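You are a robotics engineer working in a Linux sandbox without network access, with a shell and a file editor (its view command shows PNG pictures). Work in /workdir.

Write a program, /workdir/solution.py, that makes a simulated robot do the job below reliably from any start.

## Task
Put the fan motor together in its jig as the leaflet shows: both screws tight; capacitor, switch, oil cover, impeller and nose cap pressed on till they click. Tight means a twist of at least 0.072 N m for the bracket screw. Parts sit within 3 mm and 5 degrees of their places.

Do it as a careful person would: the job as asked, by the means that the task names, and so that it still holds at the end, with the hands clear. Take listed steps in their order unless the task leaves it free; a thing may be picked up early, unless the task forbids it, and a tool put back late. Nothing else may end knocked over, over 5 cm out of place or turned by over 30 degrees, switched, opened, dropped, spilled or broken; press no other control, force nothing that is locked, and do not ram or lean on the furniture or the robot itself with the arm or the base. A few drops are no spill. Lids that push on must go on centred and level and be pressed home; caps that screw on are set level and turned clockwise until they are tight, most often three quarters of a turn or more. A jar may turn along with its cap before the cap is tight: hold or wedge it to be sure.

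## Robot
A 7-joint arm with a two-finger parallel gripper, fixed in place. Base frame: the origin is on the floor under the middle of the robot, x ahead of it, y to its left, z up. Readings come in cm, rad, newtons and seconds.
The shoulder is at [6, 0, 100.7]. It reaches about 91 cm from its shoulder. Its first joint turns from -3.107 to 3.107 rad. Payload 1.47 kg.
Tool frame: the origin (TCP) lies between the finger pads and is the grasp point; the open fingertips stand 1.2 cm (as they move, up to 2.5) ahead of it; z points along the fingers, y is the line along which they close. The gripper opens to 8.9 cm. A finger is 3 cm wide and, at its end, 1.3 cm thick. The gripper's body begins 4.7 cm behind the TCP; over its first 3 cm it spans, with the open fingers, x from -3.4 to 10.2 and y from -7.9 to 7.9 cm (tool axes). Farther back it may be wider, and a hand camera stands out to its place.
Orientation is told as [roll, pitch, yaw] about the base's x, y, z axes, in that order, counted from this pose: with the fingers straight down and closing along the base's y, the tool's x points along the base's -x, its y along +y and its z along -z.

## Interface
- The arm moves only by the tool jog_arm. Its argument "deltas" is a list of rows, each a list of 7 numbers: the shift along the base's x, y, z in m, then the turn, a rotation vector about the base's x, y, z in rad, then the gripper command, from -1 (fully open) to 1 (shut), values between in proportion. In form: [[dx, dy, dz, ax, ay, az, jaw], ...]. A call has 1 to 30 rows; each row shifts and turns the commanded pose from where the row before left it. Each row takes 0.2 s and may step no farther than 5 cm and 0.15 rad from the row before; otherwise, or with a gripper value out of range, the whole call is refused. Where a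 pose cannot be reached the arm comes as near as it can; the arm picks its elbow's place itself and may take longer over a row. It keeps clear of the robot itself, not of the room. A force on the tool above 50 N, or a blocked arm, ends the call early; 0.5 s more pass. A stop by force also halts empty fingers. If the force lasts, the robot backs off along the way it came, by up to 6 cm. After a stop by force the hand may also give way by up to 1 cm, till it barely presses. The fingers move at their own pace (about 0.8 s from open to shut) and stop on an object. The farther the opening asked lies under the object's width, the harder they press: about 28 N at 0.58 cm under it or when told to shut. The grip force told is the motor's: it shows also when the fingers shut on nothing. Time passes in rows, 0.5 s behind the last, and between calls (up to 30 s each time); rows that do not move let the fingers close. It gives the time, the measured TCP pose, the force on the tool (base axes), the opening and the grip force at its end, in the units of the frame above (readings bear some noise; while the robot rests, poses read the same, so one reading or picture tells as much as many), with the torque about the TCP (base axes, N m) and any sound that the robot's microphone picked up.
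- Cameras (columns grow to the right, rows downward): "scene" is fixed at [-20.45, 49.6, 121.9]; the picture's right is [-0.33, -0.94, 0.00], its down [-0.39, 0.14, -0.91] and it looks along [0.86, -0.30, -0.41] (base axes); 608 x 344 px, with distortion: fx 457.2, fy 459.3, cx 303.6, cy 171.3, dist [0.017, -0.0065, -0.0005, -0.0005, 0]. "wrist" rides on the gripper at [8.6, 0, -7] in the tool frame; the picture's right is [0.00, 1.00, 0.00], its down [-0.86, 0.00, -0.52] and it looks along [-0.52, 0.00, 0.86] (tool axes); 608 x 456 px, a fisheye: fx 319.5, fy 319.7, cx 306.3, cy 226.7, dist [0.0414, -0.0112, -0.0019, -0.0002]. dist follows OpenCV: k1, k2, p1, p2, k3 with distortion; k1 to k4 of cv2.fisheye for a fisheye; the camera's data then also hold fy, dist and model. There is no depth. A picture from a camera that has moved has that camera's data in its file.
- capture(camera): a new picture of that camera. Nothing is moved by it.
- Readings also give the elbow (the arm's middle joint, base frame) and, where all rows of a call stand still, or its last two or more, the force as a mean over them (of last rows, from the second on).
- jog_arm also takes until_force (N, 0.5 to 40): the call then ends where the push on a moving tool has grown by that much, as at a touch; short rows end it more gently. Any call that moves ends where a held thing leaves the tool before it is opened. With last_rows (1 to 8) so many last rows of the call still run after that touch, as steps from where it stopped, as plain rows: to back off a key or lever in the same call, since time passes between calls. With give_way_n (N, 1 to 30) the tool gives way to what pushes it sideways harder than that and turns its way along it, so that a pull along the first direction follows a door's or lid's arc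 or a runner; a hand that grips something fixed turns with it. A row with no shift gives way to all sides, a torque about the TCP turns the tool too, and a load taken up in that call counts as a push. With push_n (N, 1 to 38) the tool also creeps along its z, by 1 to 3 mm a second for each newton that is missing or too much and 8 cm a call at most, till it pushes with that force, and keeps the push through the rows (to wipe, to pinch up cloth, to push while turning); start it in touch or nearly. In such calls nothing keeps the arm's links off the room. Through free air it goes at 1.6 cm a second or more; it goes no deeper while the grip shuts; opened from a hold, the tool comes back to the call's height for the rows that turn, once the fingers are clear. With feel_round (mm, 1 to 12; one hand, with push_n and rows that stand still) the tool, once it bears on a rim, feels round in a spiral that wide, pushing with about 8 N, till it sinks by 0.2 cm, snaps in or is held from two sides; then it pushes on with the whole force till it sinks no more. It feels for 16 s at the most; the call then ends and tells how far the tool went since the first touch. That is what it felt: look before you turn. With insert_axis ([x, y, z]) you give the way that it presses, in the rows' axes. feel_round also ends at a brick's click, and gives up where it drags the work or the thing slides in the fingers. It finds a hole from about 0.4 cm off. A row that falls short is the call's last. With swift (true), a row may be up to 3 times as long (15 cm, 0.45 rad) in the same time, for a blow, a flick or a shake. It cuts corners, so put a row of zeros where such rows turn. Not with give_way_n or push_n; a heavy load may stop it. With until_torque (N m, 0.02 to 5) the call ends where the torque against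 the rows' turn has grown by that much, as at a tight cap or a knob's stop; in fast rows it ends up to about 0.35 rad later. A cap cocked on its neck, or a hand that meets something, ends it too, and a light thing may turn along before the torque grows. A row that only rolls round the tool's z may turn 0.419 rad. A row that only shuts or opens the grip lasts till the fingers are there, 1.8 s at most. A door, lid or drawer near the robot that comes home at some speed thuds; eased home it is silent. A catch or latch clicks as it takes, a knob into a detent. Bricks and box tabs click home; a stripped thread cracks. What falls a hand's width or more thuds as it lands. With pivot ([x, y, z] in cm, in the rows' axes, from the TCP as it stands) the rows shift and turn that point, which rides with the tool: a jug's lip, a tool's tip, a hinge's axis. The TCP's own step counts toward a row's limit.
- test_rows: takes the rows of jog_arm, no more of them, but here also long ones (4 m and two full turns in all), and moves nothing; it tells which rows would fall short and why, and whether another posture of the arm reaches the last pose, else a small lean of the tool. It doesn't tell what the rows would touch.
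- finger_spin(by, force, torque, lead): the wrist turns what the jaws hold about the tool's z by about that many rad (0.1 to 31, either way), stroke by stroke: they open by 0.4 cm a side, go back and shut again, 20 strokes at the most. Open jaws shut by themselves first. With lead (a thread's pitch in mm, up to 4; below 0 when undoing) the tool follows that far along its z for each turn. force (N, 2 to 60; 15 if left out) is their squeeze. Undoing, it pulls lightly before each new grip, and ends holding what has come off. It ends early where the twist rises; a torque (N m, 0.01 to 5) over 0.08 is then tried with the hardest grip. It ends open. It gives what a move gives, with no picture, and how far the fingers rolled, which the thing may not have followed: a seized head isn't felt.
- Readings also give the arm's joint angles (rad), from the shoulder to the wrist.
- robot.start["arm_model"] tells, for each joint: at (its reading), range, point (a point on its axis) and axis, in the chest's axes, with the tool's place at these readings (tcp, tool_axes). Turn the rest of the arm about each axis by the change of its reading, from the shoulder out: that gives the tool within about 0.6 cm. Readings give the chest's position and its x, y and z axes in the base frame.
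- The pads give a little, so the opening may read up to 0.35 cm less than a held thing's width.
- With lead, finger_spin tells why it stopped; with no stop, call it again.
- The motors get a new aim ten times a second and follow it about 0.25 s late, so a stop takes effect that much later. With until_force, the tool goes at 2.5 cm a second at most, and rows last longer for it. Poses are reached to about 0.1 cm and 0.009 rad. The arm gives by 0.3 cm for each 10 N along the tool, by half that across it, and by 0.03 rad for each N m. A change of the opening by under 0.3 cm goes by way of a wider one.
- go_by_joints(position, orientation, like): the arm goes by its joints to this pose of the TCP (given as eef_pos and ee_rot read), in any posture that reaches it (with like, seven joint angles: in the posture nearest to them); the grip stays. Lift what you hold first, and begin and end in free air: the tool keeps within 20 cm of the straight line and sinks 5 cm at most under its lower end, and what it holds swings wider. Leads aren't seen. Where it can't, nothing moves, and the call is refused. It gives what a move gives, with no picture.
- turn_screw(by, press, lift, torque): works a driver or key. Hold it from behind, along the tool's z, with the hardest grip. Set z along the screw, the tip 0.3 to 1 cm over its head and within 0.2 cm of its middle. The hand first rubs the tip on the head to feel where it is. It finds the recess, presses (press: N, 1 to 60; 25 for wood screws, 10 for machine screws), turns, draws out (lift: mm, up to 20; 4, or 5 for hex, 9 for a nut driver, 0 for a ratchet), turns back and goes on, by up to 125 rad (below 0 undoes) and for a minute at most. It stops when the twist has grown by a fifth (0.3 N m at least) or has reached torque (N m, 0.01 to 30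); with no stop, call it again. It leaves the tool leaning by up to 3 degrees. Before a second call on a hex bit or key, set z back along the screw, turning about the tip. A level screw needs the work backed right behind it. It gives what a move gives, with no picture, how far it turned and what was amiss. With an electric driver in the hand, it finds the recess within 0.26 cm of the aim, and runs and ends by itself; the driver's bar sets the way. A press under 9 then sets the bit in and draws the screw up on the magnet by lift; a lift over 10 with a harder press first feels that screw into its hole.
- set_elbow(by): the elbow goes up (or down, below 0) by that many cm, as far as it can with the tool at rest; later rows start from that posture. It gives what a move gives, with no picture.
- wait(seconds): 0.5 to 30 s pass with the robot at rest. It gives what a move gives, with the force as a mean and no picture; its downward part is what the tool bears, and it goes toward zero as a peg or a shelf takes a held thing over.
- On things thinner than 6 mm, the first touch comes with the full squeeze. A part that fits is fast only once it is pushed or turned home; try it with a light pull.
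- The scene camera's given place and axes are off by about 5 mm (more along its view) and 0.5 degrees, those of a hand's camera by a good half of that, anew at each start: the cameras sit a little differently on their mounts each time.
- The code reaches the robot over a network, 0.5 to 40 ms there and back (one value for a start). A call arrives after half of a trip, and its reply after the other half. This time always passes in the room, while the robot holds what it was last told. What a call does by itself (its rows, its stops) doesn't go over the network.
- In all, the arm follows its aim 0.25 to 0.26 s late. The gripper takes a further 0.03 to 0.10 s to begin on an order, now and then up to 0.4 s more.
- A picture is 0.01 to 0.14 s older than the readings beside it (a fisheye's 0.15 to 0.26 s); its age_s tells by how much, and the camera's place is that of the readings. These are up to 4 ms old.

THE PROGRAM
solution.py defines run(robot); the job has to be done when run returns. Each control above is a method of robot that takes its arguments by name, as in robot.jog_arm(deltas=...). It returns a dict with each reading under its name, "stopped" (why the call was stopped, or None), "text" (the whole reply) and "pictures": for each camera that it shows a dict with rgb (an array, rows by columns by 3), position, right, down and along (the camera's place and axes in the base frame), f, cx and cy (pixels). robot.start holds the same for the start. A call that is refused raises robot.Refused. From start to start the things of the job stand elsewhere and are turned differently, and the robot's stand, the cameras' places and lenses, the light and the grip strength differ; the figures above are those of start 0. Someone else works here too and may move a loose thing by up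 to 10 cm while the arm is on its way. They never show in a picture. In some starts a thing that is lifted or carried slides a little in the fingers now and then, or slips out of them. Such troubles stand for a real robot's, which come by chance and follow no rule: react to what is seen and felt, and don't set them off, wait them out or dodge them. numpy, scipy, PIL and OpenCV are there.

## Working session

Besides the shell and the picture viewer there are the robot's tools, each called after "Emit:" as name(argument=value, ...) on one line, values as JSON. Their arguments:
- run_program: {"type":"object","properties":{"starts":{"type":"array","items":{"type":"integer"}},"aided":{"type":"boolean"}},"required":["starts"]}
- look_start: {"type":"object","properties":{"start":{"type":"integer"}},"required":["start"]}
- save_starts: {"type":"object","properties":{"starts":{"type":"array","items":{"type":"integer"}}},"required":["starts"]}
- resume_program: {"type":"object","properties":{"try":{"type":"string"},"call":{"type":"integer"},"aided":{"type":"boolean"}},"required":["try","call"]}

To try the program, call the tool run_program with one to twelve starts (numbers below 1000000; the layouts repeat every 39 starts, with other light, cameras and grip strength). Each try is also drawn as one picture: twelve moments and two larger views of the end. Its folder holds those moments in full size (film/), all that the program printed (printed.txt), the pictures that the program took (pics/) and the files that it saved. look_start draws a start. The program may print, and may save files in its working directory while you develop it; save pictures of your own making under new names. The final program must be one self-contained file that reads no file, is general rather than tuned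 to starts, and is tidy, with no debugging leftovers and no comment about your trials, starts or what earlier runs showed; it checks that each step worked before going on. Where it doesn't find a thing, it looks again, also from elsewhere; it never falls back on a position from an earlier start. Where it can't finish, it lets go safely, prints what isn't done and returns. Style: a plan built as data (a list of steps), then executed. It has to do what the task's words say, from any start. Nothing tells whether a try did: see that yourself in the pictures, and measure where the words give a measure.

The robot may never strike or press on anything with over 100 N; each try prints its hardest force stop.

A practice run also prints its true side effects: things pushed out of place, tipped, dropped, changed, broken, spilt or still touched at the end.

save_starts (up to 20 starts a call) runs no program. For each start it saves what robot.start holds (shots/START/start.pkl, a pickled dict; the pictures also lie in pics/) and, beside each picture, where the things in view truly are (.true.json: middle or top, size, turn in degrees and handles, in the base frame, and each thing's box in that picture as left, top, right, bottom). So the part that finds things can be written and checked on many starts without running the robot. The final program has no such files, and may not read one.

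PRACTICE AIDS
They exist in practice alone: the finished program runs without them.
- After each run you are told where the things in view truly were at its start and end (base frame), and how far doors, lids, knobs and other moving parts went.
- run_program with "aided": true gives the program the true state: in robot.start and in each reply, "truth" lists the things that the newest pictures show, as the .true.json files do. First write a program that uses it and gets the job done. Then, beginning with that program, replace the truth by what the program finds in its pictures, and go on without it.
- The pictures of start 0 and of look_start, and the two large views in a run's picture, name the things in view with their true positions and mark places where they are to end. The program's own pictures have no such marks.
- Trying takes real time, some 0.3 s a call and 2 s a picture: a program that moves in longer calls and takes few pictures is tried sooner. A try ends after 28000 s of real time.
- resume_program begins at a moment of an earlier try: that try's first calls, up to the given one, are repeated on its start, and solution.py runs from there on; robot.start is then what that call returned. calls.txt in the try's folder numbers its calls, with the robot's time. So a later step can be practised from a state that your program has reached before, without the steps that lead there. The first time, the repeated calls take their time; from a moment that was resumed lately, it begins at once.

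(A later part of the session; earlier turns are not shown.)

```bash
cd /workdir; ls; wc -l dev/* src/* tmp/*.py
```

```text
dev
pics
runs
shots
solution.py
src
start0
tmp
tools_caps.py
tools_sheet.py
   86 dev/base.py
   37 dev/camlib.py
   40 dev/exp.py
   28 dev/fit1.py
   56 dev/fit2.py
   98 dev/fitlib.py
  180 src/10_geometry.py
   29 tmp/fb.py
   19 tmp/o.py
   18 tmp/run.py
  591 total
```

```bash
cd /workdir; cat dev/base.py; cat dev/exp.py; cat dev/camlib.py
```

```text
import numpy as np, cv2, time, os, pickle, json
from scipy.spatial.transform import Rotation as Rot
R0=np.diag([-1.,1.,-1.])
def rz(a): return Rot.from_rotvec([0,0,a]).as_matrix()
def ee2R(e): return Rot.from_euler('xyz',e).as_matrix()@R0
def R2ee(R): return Rot.from_matrix(R@R0).as_euler('xyz')
class Arm:
    def __init__(s,robot):
        s.r=robot; s.last=robot.start; s.jaw=-1.; s.n=0
    @property
    def p(s): return np.array(s.last['eef_pos'],float)
    @property
    def R(s): return ee2R(s.last['ee_rot'])
    def rows(s,p,R,step=4.5,turn=0.14,jaw=None,p0=None,R_0=None):
        p0=s.p if p0 is None else p0; R_0=s.R if R_0 is None else R_0
        d=np.array(p,float)-p0; w=Rot.from_matrix(R@R_0.T).as_rotvec()
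        n=int(max(1,np.ceil(np.linalg.norm(d)/step),np.ceil(np.linalg.norm(w)/turn)))
        j=s.jaw if jaw is None else jaw
        return [[*map(float,d/n/100),*map(float,w/n),float(j)]]*n
    def go(s,p,R=None,jaw=None,step=4.5,turn=0.14,**kw):
        R=s.R if R is None else R
        if jaw is not None: s.jaw=jaw
        rows=s.rows(p,R,step,turn)
        for i in range(0,len(rows),30):
            s.last=s.r.jog_arm(deltas=rows[i:i+30],**kw)
            if s.last['stopped']: print('stopped',s.last['stopped']); break
        return s.last
    def cap(s,cam='wrist',tag=''):
        s.last=s.r.wait(seconds=0.5)
        c=s.r.capture(camera=cam)
        s.n+=1
        pickle.dump({**s.last,**c},open(f'cap{s.n:03d}{tag}.pkl','wb'))
        return c['pictures'][cam]
CAMP=np.array([8.6,0,-7.]); CAMR=np.array([[0,1,0],[-.8557,0,-.5174],[-.5174,0,.8557]]).T
def lookpose(cam,along,right):
    a=np.array(along,float);a/=np.linalg.norm(a); r=np.array(right,float); r-=a*(r@a); r/=np.linalg.norm(r)
    C=np.stack([r,np.cross(a,r),a],1); R=C@CAMR.T
    return np.array(cam)-R@CAMP,R
class Kin:
    def __init__(s,start):
        m=start['arm_model']; o=np.array(start['chest position'])
        s.at=np.array(m['at']); s.P=np.array(m['point'])+o; s.A=np.array(m['axis']); s.A/=np.linalg.norm(s.A,axis=1)[:,None]
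        s.lim=np.array(m['range']); s.tcp=np.array(m['tcp'])+o; s.R=np.array(m['tool_axes']).T
    def fk(s,q):
        R=np.eye(3); t=np.zeros(3); P=[];A=[]
        for i in range(7):
            P.append(R@s.P[i]+t); A.append(R@s.A[i])
            r=Rot.from_rotvec(s.A[i]*(q[i]-s.at[i])).as_matrix()
            t=t+R@(s.P[i]-r@s.P[i]); R=R@r
        return R@s.tcp+t,R@s.R,np.array(P),np.array(A)
    def ik(s,p,R,seed=None):
        az=np.arctan2(p[1],p[0]-6)
        if seed is None:
            psi=np.arctan2(R[1,0],R[0,0])-az; psi=(psi+np.pi)%(2*np.pi)-np.pi
            seed=[az,0.4,0,1.8,0,0.9,-psi]
        q=np.array(seed,float); q[2]=0; free=[0,1,3,4,5,6]
        for _ in range(60):
            t,Q,P,A=s.fk(q)
            e=np.r_[(p-t)/30,Rot.from_matrix(R@Q.T).as_rotvec()]
            if np.abs(e).max()<1e-4: return q if np.all((q>s.lim[:,0])&(q<s.lim[:,1])) else None
            J=np.c_[np.cross(A,t-P)/30,A].T[:,free]
            d=J.T@np.linalg.solve(J@J.T+1e-4*np.eye(6),e); q[free]+=d*min(1,0.4/np.abs(d).max())
        return None
class Arm2(Arm):
    def __init__(s,robot):
        super().__init__(robot); s.k=Kin(robot.start); s.cp=s.p; s.cR=s.R
    def go(s,p,R=None,jaw=None,step=4.5,turn=0.14,**kw):
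        R=s.cR if R is None else R
        if jaw is not None: s.jaw=jaw
        rows=s.rows(p,R,step,turn,p0=s.cp,R_0=s.cR)
        for i in range(0,len(rows),30):
            s.last=s.r.jog_arm(deltas=rows[i:i+30],**kw)
            if s.last['stopped']: 
                s.cp,s.cR=s.p,s.R; return s.last
        s.cp,s.cR=np.array(p,float),R
        return s.last
    def fly(s,p,R,seed=None):
        q=s.k.ik(np.array(p,float),R,seed)
        if q is None: print('no ik',p); return False
        s.last=s.r.go_by_joints(position=[float(x) for x in p],orientation=[float(x) for x in R2ee(R)],like=[float(x) for x in q])
        s.cp,s.cR=np.array(p,float),R
        if s.last['stopped']: print('fly stopped',s.last['stopped'])
        s.q=q
        return True
    def err(s): return np.round(s.p-s.cp,2),np.round(Rot.from_matrix(s.R@s.cR.T).as_rotvec(),3)
def down(y): return rz(y)@R0
np.set_printoptions(suppress=True)
def tipz(w): return 1.2-4.204+np.sqrt(5.5**2-((w-8.9)/2+3.5465)**2)
def jw(w): return float(np.clip(1-(w+.05)/4.45,-1,1))
Z=np.array([0,0,1.]); JO=np.array([38.14,31.134,75.2]); JY=np.radians(-44.94)
def J(x,y,z): return JO+rz(JY)@[x,y,z]
class X(Arm2):
    def __init__(s,robot):
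        Arm.__init__(s,robot); s.k=Kin(pickle.load(open('/workdir/shots/3/start.pkl','rb'))); s.cp=s.p; s.cR=s.R
    def say(s,tag):
        t=s.last['text'].split('\n'); known=('time','eef_pos','ee_rot','wrist_force','ft_torque','gripper_width','finger_force','joint angles','elbow','chest','truth','joints allow','stops so far')
        print(tag,'|',np.round(rz(-JY)@(s.p-JO),2),'tip %.2f'%(s.p[2]-tipz(s.last['gripper_width'])-75.2),'w',s.last['gripper_width'],'F',s.last['wrist_force'],'T',s.last['ft_torque'],'|',[x.split('; the commanded pose')[0].replace('the force on the tool changed by as much as was asked','TOUCH')[:300] for x in t if not x.startswith(known)])
    def yawfor(s,p,y,per=np.pi):
        az=np.arctan2(p[1],p[0]-6)
        return az+np.pi+((y-az-np.pi+per/2)%per-per/2)
    def exact(s,p,n=4,tol=.04):
        for i in range(n):
            e=np.array(p)-s.p
            if np.abs(e).max()<tol: break
            s.go(s.cp+e)
    def grip(s,w):
        s.jaw=1. if w is None else jw(w); s.last=s.r.jog_arm(deltas=[[0,0,0,0,0,0,s.jaw]])
    def up(s,z=93): s.go([*s.cp[:2],z],step=3)
    def pick(s,xy,yaw,tip,w,open_=1.2):
        s.fly([*xy,93],down(yaw)); s.grip(w+open_)
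        p=np.array([*xy,tip+tipz(w)]); s.go(p+Z*1.5,step=3); s.exact(p+Z*1.5); s.go(s.cp-Z*1.5,step=.5); s.exact(p,2,.06)
        s.grip(None); s.say('gripped'); s.off=s.p-np.array([*xy,74]); e=s.off.copy(); s.off=s.R.T@s.off
        s.up(); s.say('lifted'); return e
    def over(s,xyz,yaw,h,z=93):
        R=down(yaw); p=np.array(xyz)+R@s.off
        s.fly([*p[:2],z],R); s.go(p+Z*h,step=3); s.exact(p+Z*h); s.goal=p; s.say('over')
    def sink(s,d,f=4,step=.2):
        s.go(s.cp-Z*d,step=step,until_force=f); s.say('sunk %s'%np.round(s.p-s.goal,2))
    def feel(s,r=3,f=12):
        s.last=s.r.jog_arm(deltas=[[0,0,0,0,0,0,s.jaw]]*3,push_n=f,feel_round=r); s.cp,s.cR=s.p,s.R; s.say('felt %s'%np.round(s.p-s.goal,2))
    def push(s,f,n=10):
        s.last=s.r.jog_arm(deltas=[[0,0,0,0,0,0,s.jaw]]*n,push_n=f); s.cp,s.cR=s.p,s.R; s.say('pushed %s'%np.round(s.p-s.goal,2))
    def truth(s,*names,tag=''):
        s.cap(tag=tag); D=pickle.load(open(f'cap{s.n:03d}{tag}.pkl','rb'))
        for t in D.get('truth',[]):
            if any(n in t['name'] for n in names) and np.linalg.norm(np.array(t['centre'])-JO)<25: print('   truth',t['name'],np.round(rz(-JY)@(np.array(t['centre'])-JO),2),round(t['yaw']+45),t['tilt'],np.round(np.array(t['foot_top_z'])-75.2,2))
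import numpy as np, cv2, pickle, glob
from scipy.spatial.transform import Rotation as Rot
class Cam:
    def __init__(s,p,d=np.zeros(6)):
        s.raw=p; s.rgb=p['rgb']; s.f=np.array([p['f'],p.get('fy',p['f'])]); s.c=np.array([p['cx'],p['cy']]); s.k=np.array(p['dist']); s.fish=p['model']=='fisheye'
        R=np.stack([p['right'],p['down'],p['along']],1); u,_,v=np.linalg.svd(R); s.R0=u@v; s.p0=np.array(p['position'],float); s.set(d)
    def set(s,d):
        s.R=s.R0@Rot.from_rotvec(d[3:6]).as_matrix(); s.p=s.p0+s.R0@d[:3]
    def proj(s,X):
        c=(np.asarray(X,float)-s.p)@s.R; r=np.hypot(c[...,0],c[...,1])+1e-9
        if not s.fish:
            x=c[...,:2]/c[...,2:]; r2=(x**2).sum(-1,keepdims=True); return x*(1+s.k[0]*r2+s.k[1]*r2**2)*s.f+s.c
        t=np.arctan2(r,c[...,2]); t2=t*t; k=s.k
        return c[...,:2]*(t*(1+t2*(k[0]+t2*(k[1]+t2*(k[2]+t2*k[3]))))/r)[...,None]*s.f+s.c
    def ray(s,uv):
        x=(np.asarray(uv,float)-s.c)/s.f; d=np.linalg.norm(x,axis=-1)+1e-9; t=d.copy(); k=s.k
        if not s.fish:
            y=x.copy()
            for _ in range(5): r2=(y**2).sum(-1,keepdims=True); y=x/(1+k[0]*r2+k[1]*r2**2)
            v=np.concatenate([y,np.ones_like(y[...,:1])],-1); return v/np.linalg.norm(v,axis=-1,keepdims=True)@s.R.T
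        for _ in range(8): t2=t*t; t=d/(1+t2*(k[0]+t2*(k[1]+t2*(k[2]+t2*k[3]))))
        return np.concatenate([x*(np.sin(t)/d)[...,None],np.cos(t)[...,None]],-1)@s.R.T
    def onz(s,uv,z):
        r=s.ray(uv); return s.p+r*((z-s.p[2])/r[...,2])[...,None]
def load(f,d=np.zeros(6)):
    D=pickle.load(open(f,'rb')); c=Cam(D['pictures']['wrist'],d); c.D=D; c.name=f; return c
def ortho(c,o,yaw,z,x0,x1,y0,y1,ppc=40,grid=True):
    xs=np.arange(x0,x1,1/ppc); ys=np.arange(y1,y0,-1/ppc); X,Y=np.meshgrid(xs,ys); C,S=np.cos(yaw),np.sin(yaw)
    P=np.stack([o[0]+C*X-S*Y,o[1]+S*X+C*Y,np.full_like(X,z)],-1); uv=c.proj(P).astype(np.float32)
    im=cv2.remap(c.rgb[:,:,::-1].copy(),uv[...,0],uv[...,1],cv2.INTER_CUBIC)
    if grid:
        st=1 if ppc>25 else 5
        for x in range(int(np.ceil(x0/st))*st,int(x1)+1,st):
            cv2.putText(im,str(x),(int((x-x0)*ppc)-4,12),0,.4,(0,255,255),1)
            for y in range(int(np.ceil(y0/st))*st,int(y1)+1,st): cv2.circle(im,(int((x-x0)*ppc),int((y1-y)*ppc)),1,(0,0,255),-1)
        for y in range(int(np.ceil(y0/st))*st,int(y1)+1,st): cv2.putText(im,str(y),(2,int((y1-y)*ppc)+4),0,.4,(0,255,255),1)
    return im
```

```bash
cd /workdir; cat src/10_geometry.py; cat dev/fitlib.py; cat tmp/fb.py
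```

```text
import numpy as np
import cv2
from scipy import ndimage
from scipy.spatial.transform import Rotation

# Lengths are in cm and angles in rad; poses are 4 x 4 matrices.

EX, EY, EZ = np.eye(3)
DEG = np.pi / 180


class Trouble(Exception):
    """A step could not be done."""


def unit(v):
    v = np.asarray(v, float)
    return v / (np.linalg.norm(v, axis=-1, keepdims=True) + 1e-12)


def turn(rotvec):
    return Rotation.from_rotvec(rotvec).as_matrix()


def rotvec(matrix):
    return Rotation.from_matrix(matrix).as_rotvec()


def wrap(angle, period=2 * np.pi):
    return (angle + period / 2) % period - period / 2


def pose(place=(0, 0, 0), rot=None, yaw=0.0):
    m = np.eye(4)
    m[:3, :3] = turn(EZ * yaw) @ (np.eye(3) if rot is None else rot)
    m[:3, 3] = place
    return m


def inverse(m):
    return pose(-m[:3, :3].T @ m[:3, 3], m[:3, :3].T)


def apply(m, points):
    return np.asarray(points, float) @ m[:3, :3].T + m[:3, 3]


def shifted(m, by):
    return pose(m[:3, 3] + by, m[:3, :3])


def nudged(m, step, about=None):
    """The pose m after a shift step[:3] and a turn step[3:] about a point."""
    about = m[:3, 3] if about is None else about
    r = turn(step[3:])
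    return pose(about + r @ (m[:3, 3] - about) + step[:3], r @ m[:3, :3])


def gap(a, b):
    """Distance and angle between two poses."""
    return np.linalg.norm(a[:3, 3] - b[:3, 3]), np.linalg.norm(rotvec(a[:3, :3] @ b[:3, :3].T))


def heading(m):
    return np.arctan2(m[1, 0], m[0, 0])


def steps_over(length, spacing):
    n = max(1, int(round(length / spacing + 0.01)))
    return (np.arange(n) + 0.5) / n


def ring(t):
    return np.stack([np.cos(t), np.sin(t), np.zeros_like(t)], -1)


class Shape:
    """A solid made of boxes (x0, x1, y0, y1, z0, z1) and of rods along z (x, y, radius, z0, z1).

    Bores (like rods), balls (z, radius) and rims (closed polygons) add edges that pictures show.
    """

    def __init__(self, boxes=(), rods=(), bores=(), balls=(), rims=()):
        self.boxes = np.array(boxes, float).reshape(-1, 3, 2)
        self.rods = np.array(rods, float).reshape(-1, 5)
        self.bores, self.balls, self.rims = bores, balls, [np.array(r, float) for r in rims]
        self._cache = {}

    def distance(self, points):
        """Signed distance of points from the solid."""
        p = points[..., None, :]
        parts = []
        if len(self.boxes):
            parts.append(np.maximum(self.boxes[:, :, 0] - p, p - self.boxes[:, :, 1]))
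        if len(self.rods):
            x, y, r, z0, z1 = self.rods.T
            side = np.hypot(p[..., 0] - x, p[..., 1] - y) - r
            parts.append(np.stack([side, np.maximum(z0 - p[..., 2], p[..., 2] - z1)], -1))
        return np.min([(np.linalg.norm(np.maximum(d, 0), axis=-1) + np.minimum(d.max(-1), 0)).min(-1)
                       for d in parts], axis=0)

    def hides(self, points, eye):
        """Which points does the solid hide from the eye?"""
        p = points[:, None, :]
        d = eye - p
        d = np.where(np.abs(d) < 1e-9, 1e-9, d)
        hidden = np.zeros(len(points), bool)
        if len(self.boxes):
            a, b = (self.boxes[:, :, 0] - p) / d, (self.boxes[:, :, 1] - p) / d
            hidden |= (np.minimum(a, b).max(-1).clip(0) < np.maximum(a, b).min(-1).clip(None, 1)).any(1)
        if len(self.rods):
            off, flat = p[..., :2] - self.rods[:, :2], d[..., :2]
            aa, ab = (flat ** 2).sum(-1), (off * flat).sum(-1)
            root = np.sqrt((ab ** 2 - aa * ((off ** 2).sum(-1) - self.rods[:, 2] ** 2)).clip(0))
            a, b = (self.rods[:, 3] - p[..., 2]) / d[..., 2], (self.rods[:, 4] - p[..., 2]) / d[..., 2]
            hidden |= (np.maximum((-ab - root) / aa, np.minimum(a, b)).clip(0)
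                       < np.minimum((-ab + root) / aa, np.maximum(a, b)).clip(None, 1)).any(1)
        return hidden

    def _creases(self, spacing):
        found = []
        for box in self.boxes:
            for axis in range(3):
                j, k = (axis + 1) % 3, (axis + 2) % 3
                t = steps_over(box[axis, 1] - box[axis, 0], spacing)
                for sj in (0, 1):
                    for sk in (0, 1):
                        p, out = np.empty((len(t), 3)), np.zeros(3)
                        p[:, axis] = box[axis, 0] + t * (box[axis, 1] - box[axis, 0])
                        p[:, j], p[:, k] = box[j, sj], box[k, sk]
                        out[j], out[k] = 2 * sj - 1, 2 * sk - 1
                        found.append((p, np.eye(3)[axis], out))
        for rounds, sign in ((self.rods, 1), (self.bores, -0.2)):
            for x, y, r, z0, z1 in rounds:
                out = ring(2 * np.pi * steps_over(max(2 * np.pi * r, 8 * spacing), spacing))
                for z, up in ((z0, -1), (z1, 1)):
                    found.append((out * r + (x, y, z), np.cross(EZ, out), out * sign + EZ * up))
        for rim in self.rims:
            for a, b in zip(rim[:-1], rim[1:]):
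                t = steps_over(np.linalg.norm(b - a), spacing)
                found.append((a + t[:, None] * (b - a), unit(b - a), EZ * 0))
        return found

    def edges(self, eye, spacing):
        """Points on the edges and outlines as the eye sees them, their directions, and the way out."""
        if spacing not in self._cache:
            found = self._creases(spacing)
            self._cache[spacing] = [np.concatenate([np.broadcast_to(f[i], f[0].shape) for f in found])
                                    for i in range(3)]
        found = [self._cache[spacing]]
        for x, y, r, z0, z1 in self.rods:
            towards = np.arctan2(eye[1] - y, eye[0] - x)
            half = np.arccos(min(1, r / (np.hypot(eye[0] - x, eye[1] - y) + 1e-9)))
            z = z0 + (z1 - z0) * steps_over(z1 - z0, spacing)
            for out in ring(towards + np.array([-half, half])):
                found.append((out * r + (x, y, 0) + z[:, None] * EZ, EZ, out))
        for z, r in self.balls:
            view = eye - EZ * z
            a, sine = unit(np.cross(view, (0.6, 0.8, 0.01))), r / np.linalg.norm(view)
            flat = ring(2 * np.pi * steps_over(2 * np.pi * r, spacing))[:, :2] @ [a, np.cross(unit(view), a)]
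            out = flat * np.sqrt(1 - sine ** 2) + unit(view) * sine
            found.append((out * r + EZ * z, np.cross(unit(view), flat), out))
        return [np.concatenate([np.broadcast_to(f[i], f[0].shape) for f in found]) for i in range(3)]

    def skin(self, spacing):
        """Points spread over the surface, corners and rims included."""
        if ("skin", spacing) not in self._cache:
            def span(a, b):
                return np.linspace(a, b, int(np.ceil((b - a) / spacing)) + 1)
            found = []
            for box in self.boxes:
                p = np.stack(np.meshgrid(*[span(*side) for side in box]), -1).reshape(-1, 3)
                found.append(p[((p == box[:, 0]) | (p == box[:, 1])).any(1)])
            for x, y, r, z0, z1 in self.rods:
                for radius in span(0, r):
                    out = ring(2 * np.pi * steps_over(max(2 * np.pi * radius, 6 * spacing * (radius > 0)), spacing))
                    found += [out * radius + (x, y, z) for z in (span(z0, z1) if radius == r else (z0, z1))]
            p = np.concatenate(found)
            self._cache["skin", spacing] = p[self.distance(p) > -0.02]
        return self._cache["skin", spacing]
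import sys; sys.path.insert(0,'/workdir/dev')
exec(open('/workdir/src/10_geometry.py').read())
from camlib import *
R0=np.diag([-1.,1.,-1.])
def toolpose(D): return pose(D['eef_pos'],Rotation.from_euler('xyz',D['ee_rot']).as_matrix()@R0)
def tipz(w): return 1.2-4.204+np.sqrt(5.5**2-((w-8.9)/2+3.5465)**2)
def hand(w):
    t=tipz(w); h=w/2
    B=[(-3.6,3.6,-7,7,-14,-5)]
    for s in (1,-1):
        for a,b,z0,z1 in ((h-.05,h+1.3,t-4,t+.1),(h,h+3.7,t-8,t-3.5)):
            B.append((-1.65,1.65,*sorted((s*a,s*b)),z0,z1))
    return Shape(B)
def prep(c):
    if not hasattr(c,'im'):
        x=cv2.GaussianBlur(c.rgb.astype(np.float32),(0,0),0.6)
        x=np.sqrt(x+10); m=x.mean(-1,keepdims=True); c.im=(x+ (x-m)*1.0)
        c.tool=toolpose(c.D); c.hand=hand(c.D['gripper_width'])
def visible(c,shape,T,others,spacing):
    eye=apply(inverse(T),c.p); P,Tn,O=shape.edges(eye,spacing)
    Q=P+0.02*O; ok=~shape.hides(Q,eye); W=apply(T,Q)
    ok&=W[:,2]>73.9
    uv=c.proj(apply(T,P)); ok&=(uv[:,0]>8)&(uv[:,0]<600)&(uv[:,1]>8)&(uv[:,1]<410)&(np.linalg.norm(uv-c.c,axis=1)<345)
    for s,M in others+[(c.hand,c.tool)]:
        I=inverse(M); i=np.flatnonzero(ok); ok[i]&=~s.hides(apply(I,W[i]),apply(I,c.p))
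    return eye,P,Tn,ok
def measure(c,X,D,rng,sig):
    uv=c.proj(X); t=unit(c.proj(X+0.01*D)-uv); n=np.stack([-t[:,1],t[:,0]],1)
    s=np.arange(-rng-1,rng+1.01,0.5)
    prof=0
    for k in (-1,0,1):
        g=(uv[:,None]+n[:,None]*s[:,None]+t[:,None]*k).astype(np.float32)
        prof=prof+cv2.remap(c.im,g[...,0],g[...,1],cv2.INTER_CUBIC)/3
    G=np.linalg.norm(prof[:,2:]-prof[:,:-2],axis=-1); s=s[1:-1]
    pk=(G[:,1:-1]>=G[:,2:])&(G[:,1:-1]>G[:,:-2])
    sc=np.where(pk,np.minimum(G[:,1:-1],1.0)*np.exp(-.5*(s[1:-1]/sig)**2),0); j=sc.argmax(1)+1; i=np.arange(len(j))
    a,b,d=G[i,j-1],G[i,j],G[i,j+1]
    off=s[j]+0.25*(a-d)/np.minimum(a-2*b+d,-1e-6)
    w=np.where(sc.max(1)>0,np.clip((b-0.12)/0.5,0,1),0)
    return uv,n,np.clip(off,-rng,rng),w
def bundle(objs,cams,d,sched,fitcam=True,verbose=True,spacing=0.25,maxd=45):
    """objs: dict(make, dims{}, free[], T, dof[], views)"""
    for c in cams: prep(c)
    idx=6
    for o in objs: o['i']=idx; idx+=len(o['dof'])+len(o['free'])
    for sig in sched:
        H=np.eye(idx)*1e-1; g=np.zeros(idx); allr=[]
        for o in objs:
            o['shape']=o['make'](**o['dims']); o['pert']=[o['make'](**{**o['dims'],k:o['dims'][k]+1e-4}) for k in o['free']]; o['res']=[]
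        for c in cams:
            c.set(d); c.res=[]
            for o in objs:
                if not (fitcam or o['dof'] or o['free']) or np.linalg.norm(o['T'][:3,3]-c.p)>o.get('maxd',maxd) or (o.get('skip') and o['skip'](c)): continue
                eye,P,Tn,ok=visible(c,o['shape'],o['T'],[(q['shape'],q['T']) for q in objs if q is not o and not (q.get('skip') and q['skip'](c))],spacing)
                if ok.sum()<6: continue
                X=apply(o['T'],P[ok]); uv,n,off,w=measure(c,X,Tn[ok]@o['T'][:3,:3].T,max(2,int(2.5*sig)),sig)
                w=w*np.where(X[:,2]<74.1,0.2,1)
                J=[];cols=[]
                if fitcam:
                    for k in range(6):
                        c.set(d+np.eye(6)[k]*1e-4); J.append(((c.proj(X)-uv)*n).sum(1)/1e-4); cols.append(k)
                    c.set(d)
                for a,k in enumerate(o['dof']):
                    J.append(((c.proj(apply(nudged(o['T'],np.eye(6)[k]*1e-4),P[ok]))-uv)*n).sum(1)/1e-4); cols.append(o['i']+a)
                for a,s in enumerate(o['pert']):
                    P2=s.edges(eye,spacing)[0]
                    J.append(((c.proj(apply(o['T'],P2[ok]))-uv)*n).sum(1)/1e-4 if len(P2)==len(P) else np.zeros(len(uv))); cols.append(o['i']+len(o['dof'])+a)
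                J=np.array(J).T; ww=w/(1+(off/(0.5*sig))**2)
                H[np.ix_(cols,cols)]+=J.T@(J*ww[:,None]); g[cols]+=J.T@(ww*off)
                c.res.append((uv,n,off,w)); o['res'].append(off[w>.5]); allr.append(off[w>.5])
        H+=np.diag([0]*6+[30]*(idx-6))
        x=np.linalg.solve(H,g); d=d+x[:6]
        for o in objs:
            st=np.zeros(6); st[o['dof']]=x[o['i']:o['i']+len(o['dof'])]; o['T']=nudged(o['T'],st)
            for a,k in enumerate(o['free']): o['dims'][k]+=x[o['i']+len(o['dof'])+a]
        r=np.concatenate(allr)
        if verbose: print('sig',sig,'n',len(r),'mad %.3f'%np.median(np.abs(r)),np.round(d[:3],3),np.round(d[3:]/DEG,3))
    for c in cams: c.set(d)
    return d
def report(objs,B=np.eye(4)):
    for o in objs:
        r=np.concatenate(o['res']) if o['res'] else np.zeros(1); T=inverse(B)@o['T']
        print(o['name'],np.round(T[:3,3],3),'yaw %.2f'%(heading(T)/DEG),'n',len(r),'mad %.2f'%np.median(np.abs(r)),{k:round(float(v),3) for k,v in o['dims'].items()})
def overlay(c,ctr=None,half=(150,110),s=3):
    im=cv2.resize(c.rgb[:,:,::-1].copy(),None,fx=s,fy=s,interpolation=cv2.INTER_CUBIC)
    im=(255*(im/255.)**0.7).astype(np.uint8)
    for uv,n,off,w in c.res:
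        for p,o,ww in zip(uv,off,w):
            cv2.circle(im,tuple(np.round((p+.5)*s-.5).astype(int)),1,(0,255,0) if ww>.2 and abs(o)<.7 else (0,0,255),-1)
    if ctr is not None:
        u=c.proj(ctr).astype(int); u=np.clip(u,half,np.array([608,456])-half)
        im=im[(u[1]-half[1])*s:(u[1]+half[1])*s,(u[0]-half[0])*s:(u[0]+half[0])*s]
    return im
def grid(ims,cols,out='/workdir/tmp/a.png'):
    h=max(i.shape[0] for i in ims); w=max(i.shape[1] for i in ims)
    S=np.zeros(((len(ims)+cols-1)//cols*h,cols*w,3),np.uint8)
    for k,i in enumerate(ims): S[k//cols*h:k//cols*h+i.shape[0],k%cols*w:k%cols*w+i.shape[1]]=i
    cv2.imwrite(out,S)
exec(open('/workdir/dev/fitlib.py').read())
FIX=[(0,0,7,6.5),(17.5,10,7.5,2.25),(16.5,4.3,6,1.5)]
def maps(c,o,n,res):
    g=(np.arange(n)-n/2+.5)*res; X,Y=np.meshgrid(g+o[0],g+o[1])
    x=cv2.GaussianBlur(c.rgb.astype(np.float32),(0,0),1)+6; L=np.log(x); a=L[...,0]-L[...,1]; b=L[...,2]-L[...,1]
    wood=np.clip((a-b-.35)/.2,0,1)*np.clip((a-.05)/.1,0,1); green=np.clip((-a-b-.1)/.1,0,1)*np.clip((-a)/.05,0,1)
    out=[]
    for m,z in ((wood,75.2),(green,74)):
        P=np.stack([X,Y,X*0+z],-1); uv=c.proj(P).astype(np.float32); uv[((P-c.p)@c.R[:,2])<0.5*np.linalg.norm(P-c.p,axis=-1)]=-9
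        out.append(cv2.remap(2*m-1,uv[...,0],uv[...,1],cv2.INTER_LINEAR))
    return out
def templ(yaw,res):
    n=int(80/res); g=(np.arange(n)-n/2+.5)*res; X,Y=np.meshgrid(g,g); U=np.cos(yaw)*X+np.sin(yaw)*Y; V=-np.sin(yaw)*X+np.cos(yaw)*Y
    d=np.min([np.maximum(abs(U-x)-a,abs(V-y)-b) for x,y,a,b in FIX],0)
    w=(d<0)/(d<0).sum()-((d>.5)&(d<4))/((d>.5)&(d<4)).sum()
    e=np.maximum(U-30,-11.2-V); z=(U>-25)&(V<22); i=z&(e<0)&(d>1); o=z&(e>0)&(e<6)
    return w.astype(np.float32),(i/i.sum()-o/o.sum()).astype(np.float32)
TT=[(y,templ(y,1.)) for y in np.arange(-180,180,2)*DEG]
def find(c):
    M=maps(c,(0,0),240,1.); best=[]
    for y,t in TT:
        s=sum(cv2.matchTemplate(m,k,cv2.TM_CCORR) for m,k in zip(M,t)); i,j=np.unravel_index(s.argmax(),s.shape)
        best.append((s.max(),j+40-120,i+40-120,y))
    b=max(best); sec=max(x[0] for x in best if np.hypot(x[1]-b[1],x[2]-b[2])>8 or abs(wrap(x[3]-b[3]))>.3)
    return b,sec
if __name__=='__main__':
  for s in range(39):
    D=pickle.load(open(f'shots/{s}/start.pkl','rb')); b,sec=find(Cam(D['pictures']['scene'])); B=pose([b[1],b[2],74],yaw=b[3])
    print(s,'%.2f %.2f'%(b[0],sec),b[1:3],round(b[3]/DEG),'robot',np.round(apply(inverse(B),[6,0,74])[:2]),'tcp',np.round(apply(inverse(B),D['eef_pos'])),'cam',np.round(apply(inverse(B),D['pictures']['scene']['position'])))
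```

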